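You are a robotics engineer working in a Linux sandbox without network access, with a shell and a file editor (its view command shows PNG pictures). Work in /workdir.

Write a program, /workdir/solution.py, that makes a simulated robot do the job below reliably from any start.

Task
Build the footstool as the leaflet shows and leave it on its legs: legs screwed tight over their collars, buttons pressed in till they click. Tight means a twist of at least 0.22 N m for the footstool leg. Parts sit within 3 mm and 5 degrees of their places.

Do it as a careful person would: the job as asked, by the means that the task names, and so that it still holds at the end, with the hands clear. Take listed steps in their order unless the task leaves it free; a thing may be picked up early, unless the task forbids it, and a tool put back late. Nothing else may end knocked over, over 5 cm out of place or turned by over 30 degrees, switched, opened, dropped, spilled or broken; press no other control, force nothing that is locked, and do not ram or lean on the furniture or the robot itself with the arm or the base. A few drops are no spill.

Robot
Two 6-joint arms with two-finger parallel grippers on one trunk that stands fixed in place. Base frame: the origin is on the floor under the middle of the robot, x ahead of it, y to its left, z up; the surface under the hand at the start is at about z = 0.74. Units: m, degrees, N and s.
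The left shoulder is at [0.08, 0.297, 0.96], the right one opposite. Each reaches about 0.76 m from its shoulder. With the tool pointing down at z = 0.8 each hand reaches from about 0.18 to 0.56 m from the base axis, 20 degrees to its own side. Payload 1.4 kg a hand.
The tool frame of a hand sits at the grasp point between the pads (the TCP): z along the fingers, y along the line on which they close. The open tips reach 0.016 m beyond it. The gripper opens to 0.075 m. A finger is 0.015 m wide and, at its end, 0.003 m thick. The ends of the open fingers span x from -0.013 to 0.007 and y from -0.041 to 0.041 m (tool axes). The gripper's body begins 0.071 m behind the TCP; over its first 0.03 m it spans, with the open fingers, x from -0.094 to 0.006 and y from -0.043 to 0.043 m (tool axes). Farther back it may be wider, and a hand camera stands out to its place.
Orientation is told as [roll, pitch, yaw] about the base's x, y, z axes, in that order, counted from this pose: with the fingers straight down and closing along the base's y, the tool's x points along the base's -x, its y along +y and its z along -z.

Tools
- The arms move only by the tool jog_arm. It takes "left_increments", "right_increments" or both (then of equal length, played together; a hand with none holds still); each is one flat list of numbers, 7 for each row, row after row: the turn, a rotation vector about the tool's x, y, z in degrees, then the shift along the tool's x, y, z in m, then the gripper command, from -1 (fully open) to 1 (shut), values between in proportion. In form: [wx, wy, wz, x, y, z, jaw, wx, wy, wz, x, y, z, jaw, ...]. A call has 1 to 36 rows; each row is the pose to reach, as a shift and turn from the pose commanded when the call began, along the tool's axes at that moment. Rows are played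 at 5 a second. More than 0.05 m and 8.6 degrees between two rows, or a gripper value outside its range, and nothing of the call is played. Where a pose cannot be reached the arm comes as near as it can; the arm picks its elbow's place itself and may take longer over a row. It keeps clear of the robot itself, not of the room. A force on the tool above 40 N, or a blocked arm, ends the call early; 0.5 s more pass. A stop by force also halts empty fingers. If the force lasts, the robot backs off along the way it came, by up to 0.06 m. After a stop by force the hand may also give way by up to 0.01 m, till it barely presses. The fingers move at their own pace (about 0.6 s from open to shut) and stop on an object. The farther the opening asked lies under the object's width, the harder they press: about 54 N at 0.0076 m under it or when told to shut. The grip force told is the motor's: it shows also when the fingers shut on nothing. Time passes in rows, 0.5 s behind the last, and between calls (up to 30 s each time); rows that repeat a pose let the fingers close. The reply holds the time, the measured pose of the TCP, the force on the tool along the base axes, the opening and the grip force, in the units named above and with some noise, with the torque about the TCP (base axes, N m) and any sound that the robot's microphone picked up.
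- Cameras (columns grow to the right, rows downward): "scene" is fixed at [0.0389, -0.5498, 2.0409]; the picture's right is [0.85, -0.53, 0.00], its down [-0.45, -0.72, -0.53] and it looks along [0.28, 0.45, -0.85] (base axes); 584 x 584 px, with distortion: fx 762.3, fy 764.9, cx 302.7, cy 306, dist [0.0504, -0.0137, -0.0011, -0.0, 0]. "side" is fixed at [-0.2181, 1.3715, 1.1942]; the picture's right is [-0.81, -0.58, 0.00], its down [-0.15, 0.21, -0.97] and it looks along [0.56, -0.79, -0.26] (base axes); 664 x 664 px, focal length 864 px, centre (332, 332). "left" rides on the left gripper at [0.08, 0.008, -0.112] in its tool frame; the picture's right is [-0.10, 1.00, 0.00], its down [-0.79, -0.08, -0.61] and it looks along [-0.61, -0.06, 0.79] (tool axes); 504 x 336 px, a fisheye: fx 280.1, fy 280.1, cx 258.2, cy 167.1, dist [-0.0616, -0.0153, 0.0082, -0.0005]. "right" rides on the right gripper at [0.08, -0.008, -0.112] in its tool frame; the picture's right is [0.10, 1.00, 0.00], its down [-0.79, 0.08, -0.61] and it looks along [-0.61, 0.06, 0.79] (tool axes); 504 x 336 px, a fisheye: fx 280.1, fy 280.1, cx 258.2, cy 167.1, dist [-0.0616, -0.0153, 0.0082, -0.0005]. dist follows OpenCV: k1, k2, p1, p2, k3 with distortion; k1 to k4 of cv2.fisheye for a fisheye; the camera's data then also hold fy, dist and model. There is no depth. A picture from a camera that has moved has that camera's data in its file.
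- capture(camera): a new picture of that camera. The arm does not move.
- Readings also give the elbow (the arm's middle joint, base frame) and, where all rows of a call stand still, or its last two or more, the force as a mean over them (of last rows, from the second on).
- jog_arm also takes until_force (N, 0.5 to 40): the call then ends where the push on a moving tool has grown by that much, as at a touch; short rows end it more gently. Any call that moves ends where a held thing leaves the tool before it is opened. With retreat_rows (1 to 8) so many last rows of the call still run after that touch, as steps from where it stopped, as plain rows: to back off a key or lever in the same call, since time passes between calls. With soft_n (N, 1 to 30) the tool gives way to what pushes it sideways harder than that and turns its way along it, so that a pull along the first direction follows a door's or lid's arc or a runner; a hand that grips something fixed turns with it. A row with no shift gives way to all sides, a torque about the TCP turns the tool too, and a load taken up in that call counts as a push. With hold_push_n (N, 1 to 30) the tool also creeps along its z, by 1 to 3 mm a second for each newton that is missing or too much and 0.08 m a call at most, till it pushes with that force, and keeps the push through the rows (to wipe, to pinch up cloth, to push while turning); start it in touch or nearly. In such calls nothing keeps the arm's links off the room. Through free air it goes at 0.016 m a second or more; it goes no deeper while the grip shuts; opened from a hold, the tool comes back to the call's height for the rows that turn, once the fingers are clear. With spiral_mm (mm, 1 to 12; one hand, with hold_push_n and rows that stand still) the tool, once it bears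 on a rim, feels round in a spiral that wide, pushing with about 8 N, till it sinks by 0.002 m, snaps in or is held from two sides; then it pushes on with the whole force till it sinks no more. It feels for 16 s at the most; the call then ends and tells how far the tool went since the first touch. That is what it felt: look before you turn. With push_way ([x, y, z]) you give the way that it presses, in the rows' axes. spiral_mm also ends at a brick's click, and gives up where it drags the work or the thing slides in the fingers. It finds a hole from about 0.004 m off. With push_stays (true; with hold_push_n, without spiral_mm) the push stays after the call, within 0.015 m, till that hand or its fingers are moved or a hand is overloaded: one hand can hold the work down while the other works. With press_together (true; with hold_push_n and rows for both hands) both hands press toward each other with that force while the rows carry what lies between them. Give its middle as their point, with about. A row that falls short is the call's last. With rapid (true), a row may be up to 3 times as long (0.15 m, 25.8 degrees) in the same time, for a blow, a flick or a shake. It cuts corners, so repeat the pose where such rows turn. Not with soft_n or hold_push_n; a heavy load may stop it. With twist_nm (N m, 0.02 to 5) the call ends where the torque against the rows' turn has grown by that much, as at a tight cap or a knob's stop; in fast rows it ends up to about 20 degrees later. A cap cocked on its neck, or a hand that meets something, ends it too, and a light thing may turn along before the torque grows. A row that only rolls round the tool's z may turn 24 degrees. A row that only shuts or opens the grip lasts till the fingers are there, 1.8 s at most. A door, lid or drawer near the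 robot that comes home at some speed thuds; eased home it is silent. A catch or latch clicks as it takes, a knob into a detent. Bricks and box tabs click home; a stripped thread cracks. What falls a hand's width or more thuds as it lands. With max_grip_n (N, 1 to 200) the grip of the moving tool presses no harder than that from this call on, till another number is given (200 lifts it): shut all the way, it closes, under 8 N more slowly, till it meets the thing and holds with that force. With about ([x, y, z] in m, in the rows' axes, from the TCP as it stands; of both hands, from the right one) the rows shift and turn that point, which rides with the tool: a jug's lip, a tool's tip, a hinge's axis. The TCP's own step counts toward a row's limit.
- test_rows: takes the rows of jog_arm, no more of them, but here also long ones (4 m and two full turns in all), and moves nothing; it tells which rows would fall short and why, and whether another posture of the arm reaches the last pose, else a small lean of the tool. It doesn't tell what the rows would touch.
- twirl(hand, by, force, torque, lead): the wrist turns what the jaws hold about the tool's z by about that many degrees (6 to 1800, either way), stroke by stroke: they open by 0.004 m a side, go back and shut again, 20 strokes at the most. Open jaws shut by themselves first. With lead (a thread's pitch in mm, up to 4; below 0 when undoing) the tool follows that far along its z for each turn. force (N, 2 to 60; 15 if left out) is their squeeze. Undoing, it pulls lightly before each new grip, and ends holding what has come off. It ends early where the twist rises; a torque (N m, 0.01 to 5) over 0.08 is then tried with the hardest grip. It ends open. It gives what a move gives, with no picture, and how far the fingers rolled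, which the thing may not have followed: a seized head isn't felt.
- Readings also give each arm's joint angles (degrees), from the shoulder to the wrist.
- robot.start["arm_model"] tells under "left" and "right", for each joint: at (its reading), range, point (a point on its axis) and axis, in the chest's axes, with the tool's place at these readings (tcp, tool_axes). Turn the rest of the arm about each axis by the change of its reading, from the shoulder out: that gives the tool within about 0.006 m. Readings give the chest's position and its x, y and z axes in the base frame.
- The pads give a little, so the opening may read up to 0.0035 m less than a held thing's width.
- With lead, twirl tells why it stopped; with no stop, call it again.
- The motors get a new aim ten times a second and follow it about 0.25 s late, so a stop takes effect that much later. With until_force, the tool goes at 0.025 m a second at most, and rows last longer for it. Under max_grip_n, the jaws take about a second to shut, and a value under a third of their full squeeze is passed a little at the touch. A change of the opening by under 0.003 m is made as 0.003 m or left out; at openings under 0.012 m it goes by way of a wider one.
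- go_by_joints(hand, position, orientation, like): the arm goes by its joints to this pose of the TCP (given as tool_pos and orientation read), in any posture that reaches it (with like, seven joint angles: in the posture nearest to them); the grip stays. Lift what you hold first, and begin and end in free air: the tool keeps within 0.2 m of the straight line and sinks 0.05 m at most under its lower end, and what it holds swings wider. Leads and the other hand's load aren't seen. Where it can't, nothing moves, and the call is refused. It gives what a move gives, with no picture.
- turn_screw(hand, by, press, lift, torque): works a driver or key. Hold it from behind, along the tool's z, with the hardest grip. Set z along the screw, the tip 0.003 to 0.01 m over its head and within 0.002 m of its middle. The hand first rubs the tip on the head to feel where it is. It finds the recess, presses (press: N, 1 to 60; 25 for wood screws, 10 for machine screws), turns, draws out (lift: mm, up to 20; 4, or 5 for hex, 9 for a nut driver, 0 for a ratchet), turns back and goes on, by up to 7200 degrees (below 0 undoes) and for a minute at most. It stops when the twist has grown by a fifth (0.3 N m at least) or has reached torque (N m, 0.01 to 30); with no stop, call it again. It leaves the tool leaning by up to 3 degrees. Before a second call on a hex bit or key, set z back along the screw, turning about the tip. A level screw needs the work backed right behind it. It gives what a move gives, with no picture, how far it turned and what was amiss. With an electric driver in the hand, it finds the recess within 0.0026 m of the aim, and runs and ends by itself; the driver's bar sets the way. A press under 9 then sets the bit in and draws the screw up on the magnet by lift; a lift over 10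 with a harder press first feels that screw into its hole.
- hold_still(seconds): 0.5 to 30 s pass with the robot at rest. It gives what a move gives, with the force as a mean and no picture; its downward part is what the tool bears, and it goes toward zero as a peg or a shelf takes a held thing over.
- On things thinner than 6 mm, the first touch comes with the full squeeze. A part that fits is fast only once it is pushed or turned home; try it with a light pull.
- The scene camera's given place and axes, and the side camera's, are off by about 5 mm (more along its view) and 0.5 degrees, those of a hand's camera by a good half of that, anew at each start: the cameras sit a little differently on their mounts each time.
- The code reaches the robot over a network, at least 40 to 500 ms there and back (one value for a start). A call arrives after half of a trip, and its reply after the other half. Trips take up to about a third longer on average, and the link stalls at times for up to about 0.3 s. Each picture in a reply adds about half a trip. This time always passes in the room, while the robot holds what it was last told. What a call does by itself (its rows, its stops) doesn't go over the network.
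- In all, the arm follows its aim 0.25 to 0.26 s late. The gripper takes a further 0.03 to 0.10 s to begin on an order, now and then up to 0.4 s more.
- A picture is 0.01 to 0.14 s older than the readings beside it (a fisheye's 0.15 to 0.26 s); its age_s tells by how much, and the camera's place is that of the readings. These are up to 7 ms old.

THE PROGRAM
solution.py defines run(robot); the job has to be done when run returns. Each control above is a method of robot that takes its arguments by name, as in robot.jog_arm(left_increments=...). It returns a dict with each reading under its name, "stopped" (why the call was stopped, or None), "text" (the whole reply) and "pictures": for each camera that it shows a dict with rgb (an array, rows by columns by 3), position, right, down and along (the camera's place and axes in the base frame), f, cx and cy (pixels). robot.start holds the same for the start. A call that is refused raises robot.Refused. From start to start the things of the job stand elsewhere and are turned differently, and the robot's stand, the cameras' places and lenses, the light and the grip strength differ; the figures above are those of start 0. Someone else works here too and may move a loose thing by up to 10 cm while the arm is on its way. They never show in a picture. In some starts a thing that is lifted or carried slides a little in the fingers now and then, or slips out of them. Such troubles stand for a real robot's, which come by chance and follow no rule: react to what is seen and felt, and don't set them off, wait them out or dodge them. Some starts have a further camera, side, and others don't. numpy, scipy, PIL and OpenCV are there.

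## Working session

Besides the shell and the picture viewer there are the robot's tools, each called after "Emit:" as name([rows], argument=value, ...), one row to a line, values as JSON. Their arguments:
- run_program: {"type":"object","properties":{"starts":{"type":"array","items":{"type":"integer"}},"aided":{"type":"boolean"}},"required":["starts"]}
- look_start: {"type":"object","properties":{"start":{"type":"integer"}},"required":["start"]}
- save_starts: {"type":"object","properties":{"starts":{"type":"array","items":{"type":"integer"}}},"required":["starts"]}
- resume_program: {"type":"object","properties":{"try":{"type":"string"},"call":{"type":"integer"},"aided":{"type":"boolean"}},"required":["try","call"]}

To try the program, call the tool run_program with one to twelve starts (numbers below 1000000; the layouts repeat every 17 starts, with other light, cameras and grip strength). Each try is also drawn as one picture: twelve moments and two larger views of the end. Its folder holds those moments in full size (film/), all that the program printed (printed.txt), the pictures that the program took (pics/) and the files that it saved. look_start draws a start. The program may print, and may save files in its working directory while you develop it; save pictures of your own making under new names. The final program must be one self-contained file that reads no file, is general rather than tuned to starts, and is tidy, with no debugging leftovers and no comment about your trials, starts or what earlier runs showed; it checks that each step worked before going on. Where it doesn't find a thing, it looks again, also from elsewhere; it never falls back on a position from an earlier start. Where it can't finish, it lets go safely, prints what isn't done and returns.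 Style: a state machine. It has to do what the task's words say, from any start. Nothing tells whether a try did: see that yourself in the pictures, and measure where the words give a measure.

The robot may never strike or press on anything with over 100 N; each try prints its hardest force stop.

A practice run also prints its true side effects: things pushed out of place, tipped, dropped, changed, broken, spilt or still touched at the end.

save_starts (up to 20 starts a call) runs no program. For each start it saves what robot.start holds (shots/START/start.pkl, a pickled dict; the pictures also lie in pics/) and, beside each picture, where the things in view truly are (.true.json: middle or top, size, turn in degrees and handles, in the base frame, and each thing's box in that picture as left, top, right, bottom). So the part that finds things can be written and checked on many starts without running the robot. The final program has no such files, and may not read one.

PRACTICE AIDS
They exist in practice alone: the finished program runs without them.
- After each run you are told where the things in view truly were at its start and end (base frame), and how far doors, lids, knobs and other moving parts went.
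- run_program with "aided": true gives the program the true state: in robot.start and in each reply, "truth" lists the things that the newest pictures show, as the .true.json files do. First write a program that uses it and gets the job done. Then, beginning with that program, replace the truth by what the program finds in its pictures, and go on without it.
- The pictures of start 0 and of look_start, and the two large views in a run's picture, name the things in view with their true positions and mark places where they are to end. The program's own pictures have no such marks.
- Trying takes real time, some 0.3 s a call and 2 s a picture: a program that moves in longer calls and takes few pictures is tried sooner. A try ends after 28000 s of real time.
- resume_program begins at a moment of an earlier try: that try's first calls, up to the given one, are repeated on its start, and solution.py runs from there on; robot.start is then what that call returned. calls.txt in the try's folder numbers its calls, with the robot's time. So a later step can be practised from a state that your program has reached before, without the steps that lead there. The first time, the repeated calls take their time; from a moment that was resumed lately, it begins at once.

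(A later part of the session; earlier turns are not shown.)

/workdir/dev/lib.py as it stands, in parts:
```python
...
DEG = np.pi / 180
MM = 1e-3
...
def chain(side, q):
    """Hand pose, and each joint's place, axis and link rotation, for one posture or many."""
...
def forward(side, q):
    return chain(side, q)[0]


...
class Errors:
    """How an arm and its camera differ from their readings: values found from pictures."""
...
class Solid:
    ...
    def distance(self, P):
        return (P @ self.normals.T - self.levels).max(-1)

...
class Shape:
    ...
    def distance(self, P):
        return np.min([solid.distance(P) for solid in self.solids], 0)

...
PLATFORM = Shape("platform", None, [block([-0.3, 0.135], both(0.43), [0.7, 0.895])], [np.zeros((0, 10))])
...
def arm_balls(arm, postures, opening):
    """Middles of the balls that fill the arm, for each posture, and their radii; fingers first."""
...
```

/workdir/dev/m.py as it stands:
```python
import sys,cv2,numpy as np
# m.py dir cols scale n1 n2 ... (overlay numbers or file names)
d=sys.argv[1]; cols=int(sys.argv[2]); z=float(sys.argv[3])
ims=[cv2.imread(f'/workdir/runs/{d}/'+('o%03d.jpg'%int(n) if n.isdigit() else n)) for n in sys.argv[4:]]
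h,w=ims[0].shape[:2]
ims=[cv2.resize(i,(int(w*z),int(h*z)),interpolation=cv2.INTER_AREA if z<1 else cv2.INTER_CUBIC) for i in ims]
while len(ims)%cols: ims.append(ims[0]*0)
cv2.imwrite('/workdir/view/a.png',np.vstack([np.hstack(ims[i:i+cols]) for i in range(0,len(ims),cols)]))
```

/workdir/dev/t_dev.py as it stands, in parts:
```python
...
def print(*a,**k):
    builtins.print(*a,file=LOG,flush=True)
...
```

View /workdir/view/a.png

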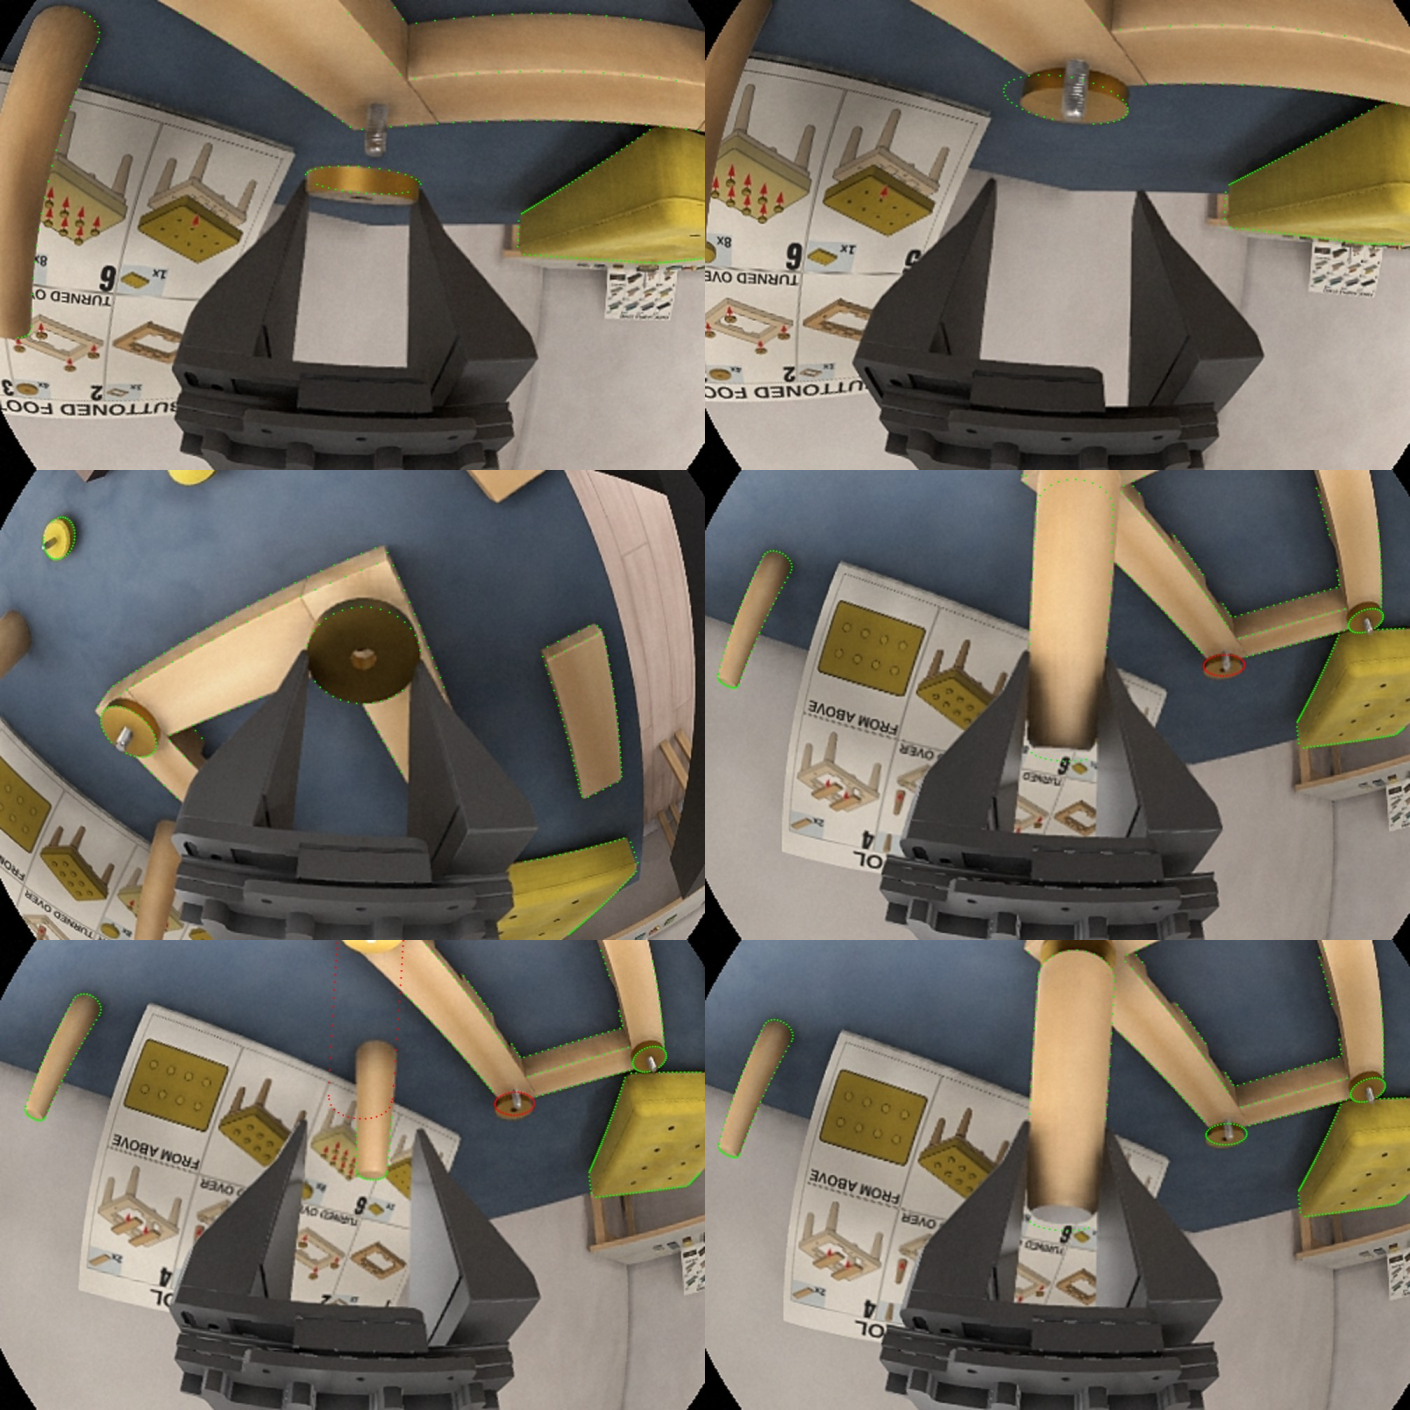

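```bash
cd /workdir && python dev/m.py 015_start3 2 0.7 41 47 49 55 80 86; cat > dev/tmp.py <<'E'
from off import *
class A: pass
for side,qs in (('right',[[45.19,20.64,48.88,-84.61,34.3,76.28],[44.95,22.29,49.32,-85.83,35.1,75.6]]),('left',[[-63.47,38.19,3.79,-42.11,-11.27,-67.01],[-66.85,41.69,0.88,-47.36,-12.05,-70.07],[-64.73,42.41,-2.49,-40.1,-8.19,-52.91],[-67.46,50.64,-13.97,-35.86,-1.32,-23.68]])):
    a=A(); a.side=side; a.errors=Errors(side,np.eye(4)); a.errors.values*=0
    m,r=arm_balls(a,np.array(qs)*DEG,.05)
    for x,q in zip(m,qs):
        d=PLATFORM.distance(x)-r; i=d.argmin(); print(side,forward(side,np.array(q)*DEG)[:3,3]/MM,i-46,x[i]/MM,r[i],'%.0f'%(d[i]/MM),'wrist',chain(side,np.array(q)*DEG)[1][3:5].ravel()/MM)
E
python dev/tmp.py
```

```text
right [234.37 -41.6  768.47] 8 [190.31 -55.28 880.57] 0.017 38 wrist [ 239.7  -119.1   998.53  253.28 -105.43  927.08]
right [230.37 -44.08 760.65] 8 [189.19 -56.86 873.95] 0.017 37 wrist [ 240.02 -120.3   990.71  252.88 -107.45  918.98]
left [240.15 -44.68 803.18] 6 [181.81 -77.61 904.21] 0.017 30 wrist [ 241.12  -62.79 1048.22  241.19  -62.94  974.22]
left [231.23 -85.9  789.92] 6 [ 167.21 -103.    891.43] 0.017 15 wrist [ 223.78  -83.06 1035.59  226.21  -88.74  961.85]
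left [240.18 -55.82 800.03] 6 [ 188.2  -106.91  896.9 ] 0.017 36 wrist [ 241.19  -83.84 1043.72  241.29  -84.05  969.72]
left [231.01 -75.93 789.17] -3 [ 193.72 -125.44  852.98] 0.013000000000000001 46 wrist [ 234.98 -121.59 1029.24  234.57 -120.63  955.24]
```

View /workdir/view/a.png

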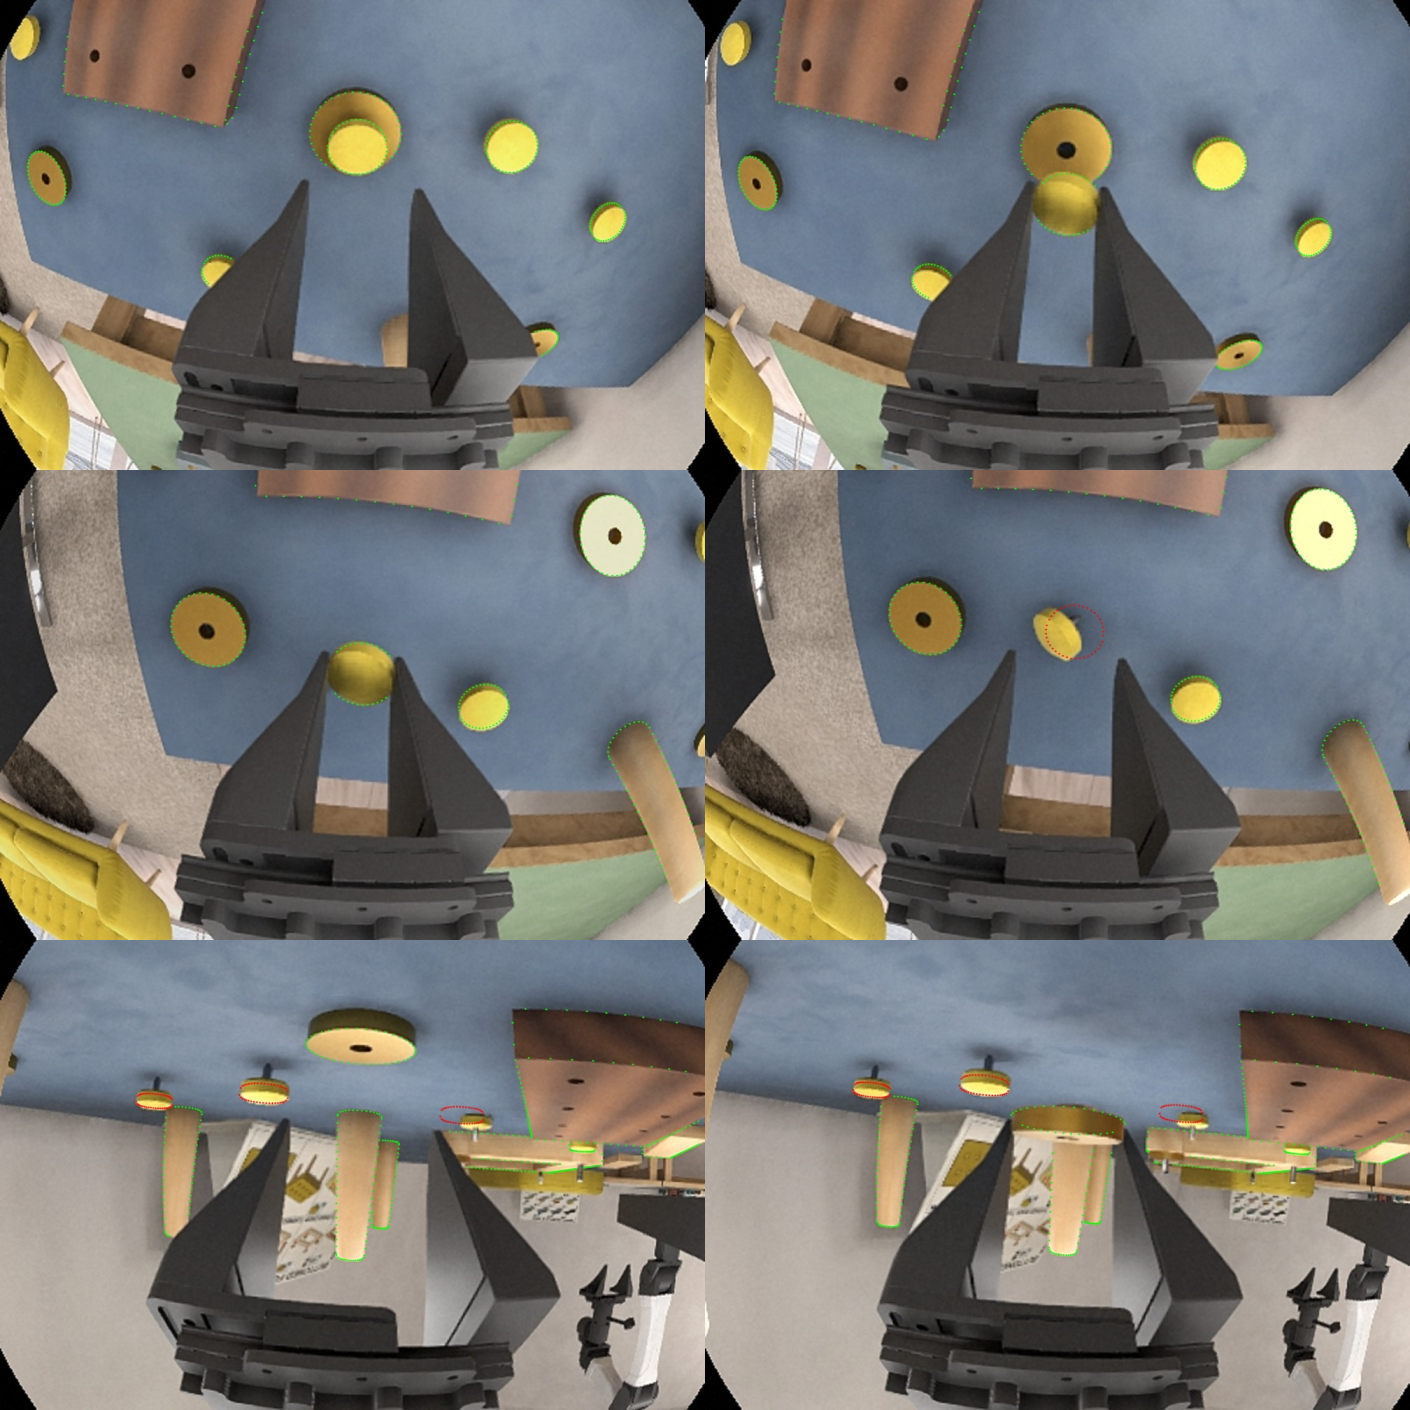

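```bash
cd /workdir && wc -l dev/src/*.py && cat dev/src/00_head.py dev/src/05_parts.py
```

```text
   260 dev/src/00_head.py
   229 dev/src/05_parts.py
   154 dev/src/10_view.py
   199 dev/src/20_belief.py
   143 dev/src/25_trace.py
   109 dev/src/30_world.py
   178 dev/src/35_search.py
   185 dev/src/40_arm.py
   120 dev/src/50_plan.py
   156 dev/src/55_scout.py
   266 dev/src/60_handle.py
   101 dev/src/65_screw.py
   124 dev/src/90_job.py
  2224 total
"""Builds the buttoned footstool: collars, legs, turn over, slats, pad, buttons.

Poses are 4 x 4 matrices in the base frame. A hand's frame sits at the grasp point
and equals the base's axes when the fingers point down: x away from its camera,
y along the line on which the fingers close, z toward the wrist.
"""
import os
from typing import NamedTuple

os.environ.setdefault("OMP_NUM_THREADS", "1")
os.environ.setdefault("OPENBLAS_NUM_THREADS", "1")

import cv2
import numpy as np
from scipy.sparse.csgraph import dijkstra
from scipy.spatial.distance import cdist
from scipy.spatial.transform import Rotation

cv2.setNumThreads(1)

DEG = np.pi / 180
MM = 1e-3
TABLE = 0.74
OPEN = 0.075
X, Y, Z = np.eye(3)


class Trouble(Exception):
    """A step did not work out; the job looks again and goes on from what it sees."""


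# ---------------------------------------------------------------- geometry

def turn(axis, angle):
    """Rotation matrices about the x, y or z axis (0, 1, 2) for one angle or many."""
    c, s = np.cos(angle), np.sin(angle)
    i, j = (axis + 1) % 3, (axis + 2) % 3
    R = np.zeros(np.shape(angle) + (3, 3))
    R[..., axis, axis] = 1
    R[..., i, i] = R[..., j, j] = c
    R[..., j, i], R[..., i, j] = s, -s
    return R


def rx(angle):
    return turn(0, angle)


def ry(angle):
    return turn(1, angle)


def rz(angle):
    return turn(2, angle)


def rot(vector):
    return cv2.Rodrigues(np.array(vector, float))[0]


def rotvec(R):
    return Rotation.from_matrix(R).as_rotvec()


def norm(v):
    return np.sqrt(np.sum(np.square(v), -1))


def unit(v):
    return v / (norm(v)[..., None] + 1e-12)


def cross(a, b):
    a, b = np.asarray(a), np.asarray(b)
    return a[..., [1, 2, 0]] * b[..., [2, 0, 1]] - a[..., [2, 0, 1]] * b[..., [1, 2, 0]]


def wrap(angle, period=2 * np.pi):
    return (angle + period / 2) % period - period / 2


def pose(p=(0, 0, 0), R=np.eye(3)):
    T = np.zeros(np.broadcast_shapes(np.shape(p)[:-1], np.shape(R)[:-2]) + (4, 4))
    T[..., :3, :3], T[..., :3, 3], T[..., 3, 3] = R, p, 1
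    return T


def inv(T):
    return np.linalg.inv(T)


def carry(T, points):
    """Points of a frame, seen from outside it."""
    return np.asarray(points, float) @ T[:3, :3].T + T[:3, 3]


def shifted(T, by):
    return pose(T[..., :3, 3] + by, T[..., :3, :3])


def moved(T, twist):
    """The pose shifted by twist[:3] and turned about its own origin by twist[3:]."""
    return pose(T[:3, 3] + twist[:3], rot(twist[3:]) @ T[:3, :3])


def gap(A, B):
    """The twist that takes pose A to pose B."""
    return np.r_[B[:3, 3] - A[:3, 3], rotvec(B[:3, :3] @ A[:3, :3].T)]


def lever(arm):
    """Matrix that refers a twist to a point that lies this far from its own."""
    A = np.eye(6)
    A[:3, 3:] = cross(np.eye(3), arm).T
    return A


def heading(T):
    return np.arctan2(T[1, 0], T[0, 0])


def lean(T):
    return np.arccos(np.clip(T[..., 2, 2], -1, 1))


# ---------------------------------------------------------------- the arms as drawn

SIDE = {"left": 1.0, "right": -1.0}
ROOT = {name: np.array([0.06, 0.3 * sign, 0.96]) for name, sign in SIDE.items()}
LINKS = np.array([[0.02, 0, 0], [0, 0, 0.264], [0.245, 0, 0.06], [0, 0, -0.074],
                  [0, 0, 0], [-0.044, 0, -0.1663]])
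JOINT_AXES = (2, 1, 1, 1, 0, 2)
JOINT_LOW = np.array([-140, -80, -66, -172, -83, -113]) * DEG
JOINT_HIGH = np.array([140, 113, 78, -5, 83, 113]) * DEG
TOOL_AXES = np.array([-1.0, 1.0, -1.0])


def chain(side, q):
    """Hand pose, and each joint's place, axis and link rotation, for one posture or many."""
    q = np.asarray(q, float)
    p = np.broadcast_to(ROOT[side], q.shape[:-1] + (3,))
    R = np.eye(3)
    places, axes, links = [], [], []
    for j, axis in enumerate(JOINT_AXES):
        R = R @ turn(axis, q[..., j])
        places.append(p)
        axes.append(R[..., axis])
        links.append(R)
        p = p + R @ LINKS[j]
    return pose(p, R), np.stack(places, -2), np.stack(axes, -2), np.stack(links, -3)


def forward(side, q):
    return chain(side, q)[0]


def jacobian(side, q, point=None):
    T, places, axes, _ = chain(side, q)
    point = T[:3, 3] if point is None else point
    return np.vstack([cross(axes, point - places).T, axes.T])


def inverse(side, T):
    """Elbow-up joint angles for one hand pose or many; NaN where it is too far."""
    R = T[..., :3, :3]
    w = T[..., :3, 3] - R @ LINKS[5] - ROOT[side]
    swing = np.arctan2(w[..., 1], w[..., 0])
    M = rz(-swing) @ R
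    pitch = np.arctan2(M[..., 0, 2], M[..., 2, 2])
    out = np.hypot(w[..., 0], w[..., 1]) - LINKS[0, 0] - LINKS[3, 2] * np.sin(pitch)
    up = w[..., 2] - LINKS[3, 2] * np.cos(pitch)
    upper, fore = norm(LINKS[1]), norm(LINKS[2])
    k = (out ** 2 + up ** 2 - upper ** 2 - fore ** 2) / (2 * upper * fore)
    bend = np.arccos(np.where(np.abs(k) <= 1, k, np.nan))
    shoulder = np.arctan2(out, up) - np.arctan2(fore * np.sin(bend), upper + fore * k)
    elbow = bend - np.arctan2(LINKS[2, 0], LINKS[2, 2])
    return np.stack([swing, shoulder, elbow, pitch - shoulder - elbow,
                     np.arcsin(np.clip(-M[..., 1, 2], -1, 1)),
                     np.arctan2(M[..., 1, 0], M[..., 1, 1])], -1)


def joint_room(q):
    """How far a posture keeps from the nearest joint limit; below zero if out of reach."""
    return np.nan_to_num(np.minimum(q - JOINT_LOW, JOINT_HIGH - q).min(-1), nan=-1.0)


def weight_torques(side, q):
    """Roughly what the arm's own weight puts on each joint, in N m."""
    T, p, axes, _ = chain(side, q)
    torque = np.zeros(6)
    for mass, centre, joints in ((1.5, (p[1] + p[2]) / 2, 2), (1.0, (p[2] + p[3]) / 2, 3),
                                 (0.45, (p[3] + p[4]) / 2, 4), (0.4, p[4], 5),
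                                 (0.7, p[4] - 0.07 * T[:3, 2], 6)):
        moment = cross(centre - p[:joints], -9.81 * mass * Z)
        torque[:joints] += np.sum(moment * axes[:joints], 1)
    return torque


# ---------------------------------------------------------------- the arms as they are

class Errors:
    """How an arm and its camera differ from their readings: values found from pictures."""

    ZERO, FLEX, PLAY, HANG = slice(0, 6), slice(6, 12), slice(12, 18), slice(18, 24)
    STRAY, STAND, MOUNT = slice(24, 30), slice(30, 36), slice(36, 42)
    SIZE = 42
    USUAL = np.r_[np.zeros(6), 0, 0.05, 0, 0.5, 0.78, 0, -0.12, -0.06, -0.04, -0.03, -0.05, -0.09,
                  0, 0, 0, 0.12, 0.27, 0, np.zeros(6), 0, 0, 0, 0, -0.8, 0, np.zeros(6)] * DEG
    SPREAD = np.r_[np.r_[0.5, 0.6, 1.1, 3.2, 2.2, 2.5, 0.001, 0.05, 0.1, 0.25, 0.2, 0.001, [0.05] * 6,
                         0.001, 0.04, 0.001, 0.1, 0.12, 0.001,
                         0.06, 0.06, 0.06, 0.1, 0.12, 0.15] * DEG,
                   [30 * MM] * 3, np.r_[0.25, 0.45, 0.1] * DEG,
                   [2.5 * MM] * 3, [0.3 * DEG] * 3]

    def __init__(self, side, mount):
        self.side = side
        self.drawn_mount = mount
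        self.values, self.spread = self.USUAL.copy(), self.SPREAD.copy()
        self.last_seen = np.zeros(6)

    def correct(self, step):
        self.values = self.values + step

    def joint_effects(self, q, slack, load):
        torque = weight_torques(self.side, q) + load
        return np.hstack([np.eye(6), np.diag(torque), np.diag(slack),
                          np.diag(np.tanh(torque / 0.15)), np.eye(6)])

    def stand(self):
        root = pose(ROOT[self.side])
        return moved(root, self.values[self.STAND]) @ inv(root)

    def mount(self):
        return moved(self.drawn_mount, self.values[self.MOUNT])

    def joints(self, q, slack, load=0.0):
        return q + self.joint_effects(q, slack, load) @ self.values[:30]

    def readings(self, posture, slack, load):
        q = posture - self.values[self.ZERO]
        return q + posture - self.joints(q, slack, load)

    def hand(self, q, slack, load=0.0):
        return self.stand() @ forward(self.side, self.joints(q, slack, load))

    def camera(self, q, slack, load=0.0):
        """The camera's pose, and the twist that each value gives it."""
        hand = self.hand(q, slack, load)
        camera = hand @ self.mount()
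        eye = camera[:3, 3]
        effects = np.hstack([jacobian(self.side, self.joints(q, slack, load), eye)
                             @ self.joint_effects(q, slack, load),
                             lever(eye - ROOT[self.side]), np.kron(np.eye(2), hand[:3, :3])])
        return camera, effects

    def hand_effects(self, point, *posture):
        """The twist about a point that each value gives the hand."""
        camera, effects = self.camera(*posture)
        effects[:, self.MOUNT] = 0
        return lever(point - camera[:3, 3]) @ effects


# ---------------------------------------------------------------- the parts

class Solid:
    """A convex body, given by its faces and a ball that holds it."""

    def __init__(self, corners, normals):
        self.corners = np.asarray(corners, float)
        self.normals = unit(np.asarray(normals, float))
        self.levels = (self.corners @ self.normals.T).max(0)
        self.middle = self.corners.mean(0)
        self.radius = norm(self.corners - self.middle).max()

    def distance(self, P):
        return (P @ self.normals.T - self.levels).max(-1)

    def hides(self, eye, P, margin):
        """Whether the lines from the eye to the points pass through the body."""
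        start = self.normals @ eye - self.levels - margin
        slope = (P - eye) @ self.normals.T
        at = -start / np.where(np.abs(slope) < 1e-9, 1e-9, slope)
        enter = np.where(slope <= -1e-9, at, 0).max(-1)
        leave = np.where(slope > -1e-9, at, 1).min(-1)
        return np.maximum(enter, 0) < np.minimum(leave, 1 - (2 * MM + 3 * max(margin, 0)) / norm(P - eye))


def ring(count):
    angle = (np.arange(count) + 0.5) * 2 * np.pi / count
    return np.stack([np.cos(angle), np.sin(angle), np.zeros(count)], 1)


def grid(xs, ys, zs):
    return np.stack(np.meshgrid(xs, ys, zs, indexing="ij"), -1).reshape(-1, 3).astype(float)


def block(xs, ys, zs):
    ways = grid([-1, 0, 1], [-1, 0, 1], [-1, 0, 1])
    return Solid(grid(xs, ys, zs), ways[norm(ways) > 0])


def cone(low, high, r_low, r_high, at=(0, 0, 0)):
    round_ = ring(20)
    return Solid(np.vstack([round_ * r_low + low * Z, round_ * r_high + high * Z]) + at,
                 np.vstack([round_ + Z * (r_low - r_high) / (high - low), Z, -Z]))


def edge(points, face, other_face, rounding=0.0):
    """Points of an edge, a row each: place, the normals of the two faces, radius of rounding."""
    points = np.asarray(points, float)
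    return np.hstack([points, np.broadcast_to(face, points.shape),
                      np.broadcast_to(other_face, points.shape), np.full((len(points), 1), rounding)])


def straight(a, b, face, other_face, rounding=0.0, step=0.007):
    count = max(2, int(norm(np.subtract(b, a)) / step))
    return edge(np.linspace(a, b, 2 * count + 1)[1::2], face, other_face, rounding)


def rim(radius, z, face, count=40, rounding=0.0):
    return edge(ring(count) * radius + z * Z, face, ring(count), rounding)


def block_edges(xs, ys, zs, rounding=0.0, step=0.007):
    ends = np.array([xs, ys, zs]) + [rounding, -rounding]
    rows = []
    for i, j, k in ((0, 1, 2), (1, 2, 0), (2, 0, 1)):
        for m, n in np.ndindex(2, 2):
            line = np.zeros((2, 3))
            line[:, i], line[:, j], line[:, k] = ends[i], ends[j, m], ends[k, n]
            rows.append(straight(*line, np.eye(3)[j] * (2 * m - 1), np.eye(3)[k] * (2 * n - 1),
                                 rounding, step))
    return np.vstack(rows)


class Shape:
    """What a kind of part looks like and what room it takes."""

    def __init__(self, name, colour, solids, edges, holes=(), hole_radius=0.0, taper=None):
        self.name, self.colour, self.solids, self.edges = name, colour, solids, np.vstack(edges)
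        self.holes, self.hole_radius = np.array(holes, float).reshape(-1, 3), hole_radius
        self.taper = taper
        self.corners = np.vstack([solid.corners for solid in solids])
        self.radius = norm(self.corners).max()
        self.foot = self.corners[:, 2].min() * Z
        self.skin = self.skin_points()

    def skin_points(self):
        """A few points along the edges and sides, to stand for the part while it is carried."""
        P, a, b, rounding = np.split(self.edges, [3, 6, 9], 1)
        P = P + (a + b) * rounding
        if self.taper:
            low, high, r_low, r_high = self.taper
            return np.vstack(np.linspace(ring(8) * r_low + low * Z, ring(8) * r_high + high * Z, 6))
        return P[::3]

    def distance(self, P):
        return np.min([solid.distance(P) for solid in self.solids], 0)

    def outline(self, eye):
        """The edge points that face an eye, the way across each edge, and which lie on the contour."""
        P, a, b, rounding = np.split(self.edges, [3, 6, 9], 1)
        sight = unit(eye - P)
        front_a, front_b = np.sum(a * sight, 1), np.sum(b * sight, 1)
        contour = (front_a > 0) != (front_b > 0)
        crease = (np.minimum(front_a, front_b) > 0.2) & (rounding[:, 0] < 1.5 * MM)
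        if self.colour == "brass":
            contour, crease = front_a > 0.1, False
        out = unit(cross(cross(a, b), sight))
        out *= np.sign(np.sum(out * (b if self.colour == "brass" else a + b), 1))[:, None]
        shown = contour | crease
        P = P + np.where(contour[:, None], out, unit(a + b)) * rounding
        P, out, contour = P[shown], out[shown], contour[shown]
        if self.taper:
            low, high, r_low, r_high = self.taper
            slope = (r_high - r_low) / (high - low)
            k = (r_low + slope * (eye[2] - low)) / (norm(eye[:2]) + 1e-9)
            if abs(k) < 0.9:
                z = np.linspace(low, high, 41)[1::2, None]
                for angle in np.arctan2(eye[1], eye[0]) + np.arccos(k) * np.array([1, -1]):
                    way = rz(angle)[:, 0]
                    P = np.vstack([P, way * (r_low + slope * (z - low)) + z * Z])
                    out = np.vstack([out, np.tile(unit(way - slope * Z), (len(z), 1))])
                    contour = np.r_[contour, np.ones(len(z), bool)]
        return P, out, contour


def both(half):
    return [-half, half]


# The frame's own z points up when the stool stands on its legs.
FRAME_HALF = 0.0125
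BOLT_LENGTH = 0.02
BOLTS = grid(both(0.118), both(0.078), [-FRAME_HALF])
NOTCH_X, NOTCH_HALF, NOTCH_END, NOTCH_FLOOR = 0.05, 0.0205, 0.0805, 0.0005


def frame_shape():
    thick, bevel = both(FRAME_HALF), 0.8 * MM
    x, y, z = 0.1 + bevel, 0.06 + bevel, FRAME_HALF - bevel
    solids = [block([s * 0.1, s * 0.14], both(0.1), thick) for s in (1, -1)]
    edges = [block_edges(both(0.14), both(0.1), thick, bevel)]
    inner, outer = NOTCH_X - NOTCH_HALF, NOTCH_X + NOTCH_HALF
    for s in (1, -1):
        solids += [block(both(0.14), [s * 0.06, s * 0.1], [-FRAME_HALF, NOTCH_FLOOR]),
                   block(both(0.14), [s * NOTCH_END, s * 0.1], thick)]
        edges.append(straight([-0.1, s * y, -z], [0.1, s * y, -z], -Z, -s * Y, bevel))
        for up in (1, -1):
            edges.append(straight([s * x, -0.06, up * z], [s * x, 0.06, up * z], up * Z, -s * X, bevel))
        for a, b in ((-0.1, -outer), (-inner, inner), (outer, 0.1)):
            solids.append(block([a, b], [s * 0.06, s * 0.1], thick))
            edges.append(straight([a, s * y, z], [b, s * y, z], Z, -s * Y, bevel))
    solids += [cone(-BOLT_LENGTH, 0, 0.004, 0.004, bolt) for bolt in BOLTS]
    return Shape("frame", "wood", solids, edges)


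def slab(name, colour, x, y, z, rounding, **more):
    return Shape(name, colour, [block(both(x), both(y), both(z))],
                 [block_edges(both(x), both(y), both(z), rounding)], **more)


FRAME = frame_shape()
SLAT = slab("slat", "wood", 0.02, 0.08, 0.0055, 1.2 * MM)
PAD = slab("pad", "yellow", 0.1495, 0.11, 0.0235, 0.005, hole_radius=0.0045,
           holes=grid(np.linspace(-0.095, 0.095, 4), both(0.04), [0.0235]))
RACK = slab("button rack", "walnut", 0.0512, 0.0997, 0.009, 1.2 * MM)
COLLAR = Shape("collar", "brass", [cone(-0.004, 0.004, 0.021, 0.021)],
               [rim(0.0211, 0.004, Z), rim(0.0211, -0.004, -Z)])
LEG = Shape("leg", "wood", [cone(-0.065, 0.065, 0.02, 0.0125)],
            [rim(0.0168, -0.062, -Z, 28, 0.003), rim(0.0095, 0.0623, Z, 28, 0.003)],
            taper=(-0.065, 0.065, 0.02, 0.0125))
BUTTON = Shape("button", "yellow", [cone(-0.004, 0.004, 0.013, 0.013), cone(-0.018, 0, 0.003, 0.003)],
               [rim(0.0111, 0.0, Z, 40, 0.002), rim(0.0109, -0.002, -Z, 40, 0.002)])


class Part:
    """A thing on the table. Its pose is its own, or counted from the part or hand that bears it."""

    def __init__(self, shape, T):
        self.shape, self.local, self.bearer = shape, T, None
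        self.misses = self.mishaps = 0
        self.fast = False

    def base(self):
        return np.eye(4) if self.bearer is None else self.bearer.pose

    @property
    def pose(self):
        return self.base() @ self.local

    @property
    def place(self):
        return self.pose[:3, 3]

    def correct(self, step):
        if step.any():
            self.local = moved(self.local, step)

    def __repr__(self):
        return f"{self.shape.name} at {np.round(self.place, 3).tolist()}"


# ---------------------------------------------------------------- the gripper as its camera sees it

# In mm, for the left hand fully open; the right hand is its mirror image.
FINGER_LINES = (
    (-1, [[-7.5, -37.5, -13.1], [-1.3, -37.5, -16.5], [8.5, -37.5, -10.8], [19, -37.5, 2.7],
          [27.4, -37.5, 14.8], [46, -37.5, 43.8]]),
    (-1, [[-7, -39.7, -14.1], [-7, -44.5, 12.2], [-7, -62.2, 56.4], [-7, -62.1, 61.8], [42.9, -61.1, 63]]),
    (1, [[-8.2, 37.5, -11.2], [-0.4, 37.5, -14.7], [10, 37.5, -9], [25.8, 37.5, 9], [36.1, 37.5, 33.8]]),
    (1, [[-7, 40, -13.1], [-7, 45, 12.8], [-7, 60.2, 50.6], [-7, 60.4, 71.1], [47.5, 65.6, 67]]),
    (1, [[-7, 24.7, 64.2], [-7, 5.7, 64.3], [-7, 3, 65.3]]),
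    (0, [[-0.2, -37, 71.1], [-0.8, -21.1, 71.1], [0.7, 1.4, 71.1]]))
GRIPPER_PATCHES = (
    (-1, FINGER_LINES[0][1] + [[60, -37.5, 66]] + FINGER_LINES[1][1][::-1]),
    (-1, [[-13.8, -37.5, 66.9], [-7.5, -37.5, -13.1]] + FINGER_LINES[1][1]),
    (1, FINGER_LINES[2][1] + [[60, 37.5, 66]] + FINGER_LINES[3][1][::-1]),
    (1, [[-16.9, 37.5, 71.2], [-8.2, 37.5, -11.2]] + FINGER_LINES[3][1]),
    (1, [[-7, 2.5, 64], [-7, 60, 64], [20, 60, 80], [20, 2.5, 80]]),
    (0, [[-1, -40, 71], [-1, 50, 71], [20, 72, 100], [20, 72, 130], [20, -60, 130], [20, -60, 100]]))


def on_gripper(side, opening, finger, corners, step, closed=False):
    """Points along a line on the gripper, in the hand's frame."""
    corners = np.array(corners + corners[:1] * closed) * MM
    points = np.vstack([np.linspace(a, b, int(norm(b - a) / step) + 1, endpoint=False)
                        for a, b in zip(corners, corners[1:])] + [corners[-1]])
    return (points + Y * finger * (opening - OPEN) / 2) * [1, SIDE[side], 1]
```

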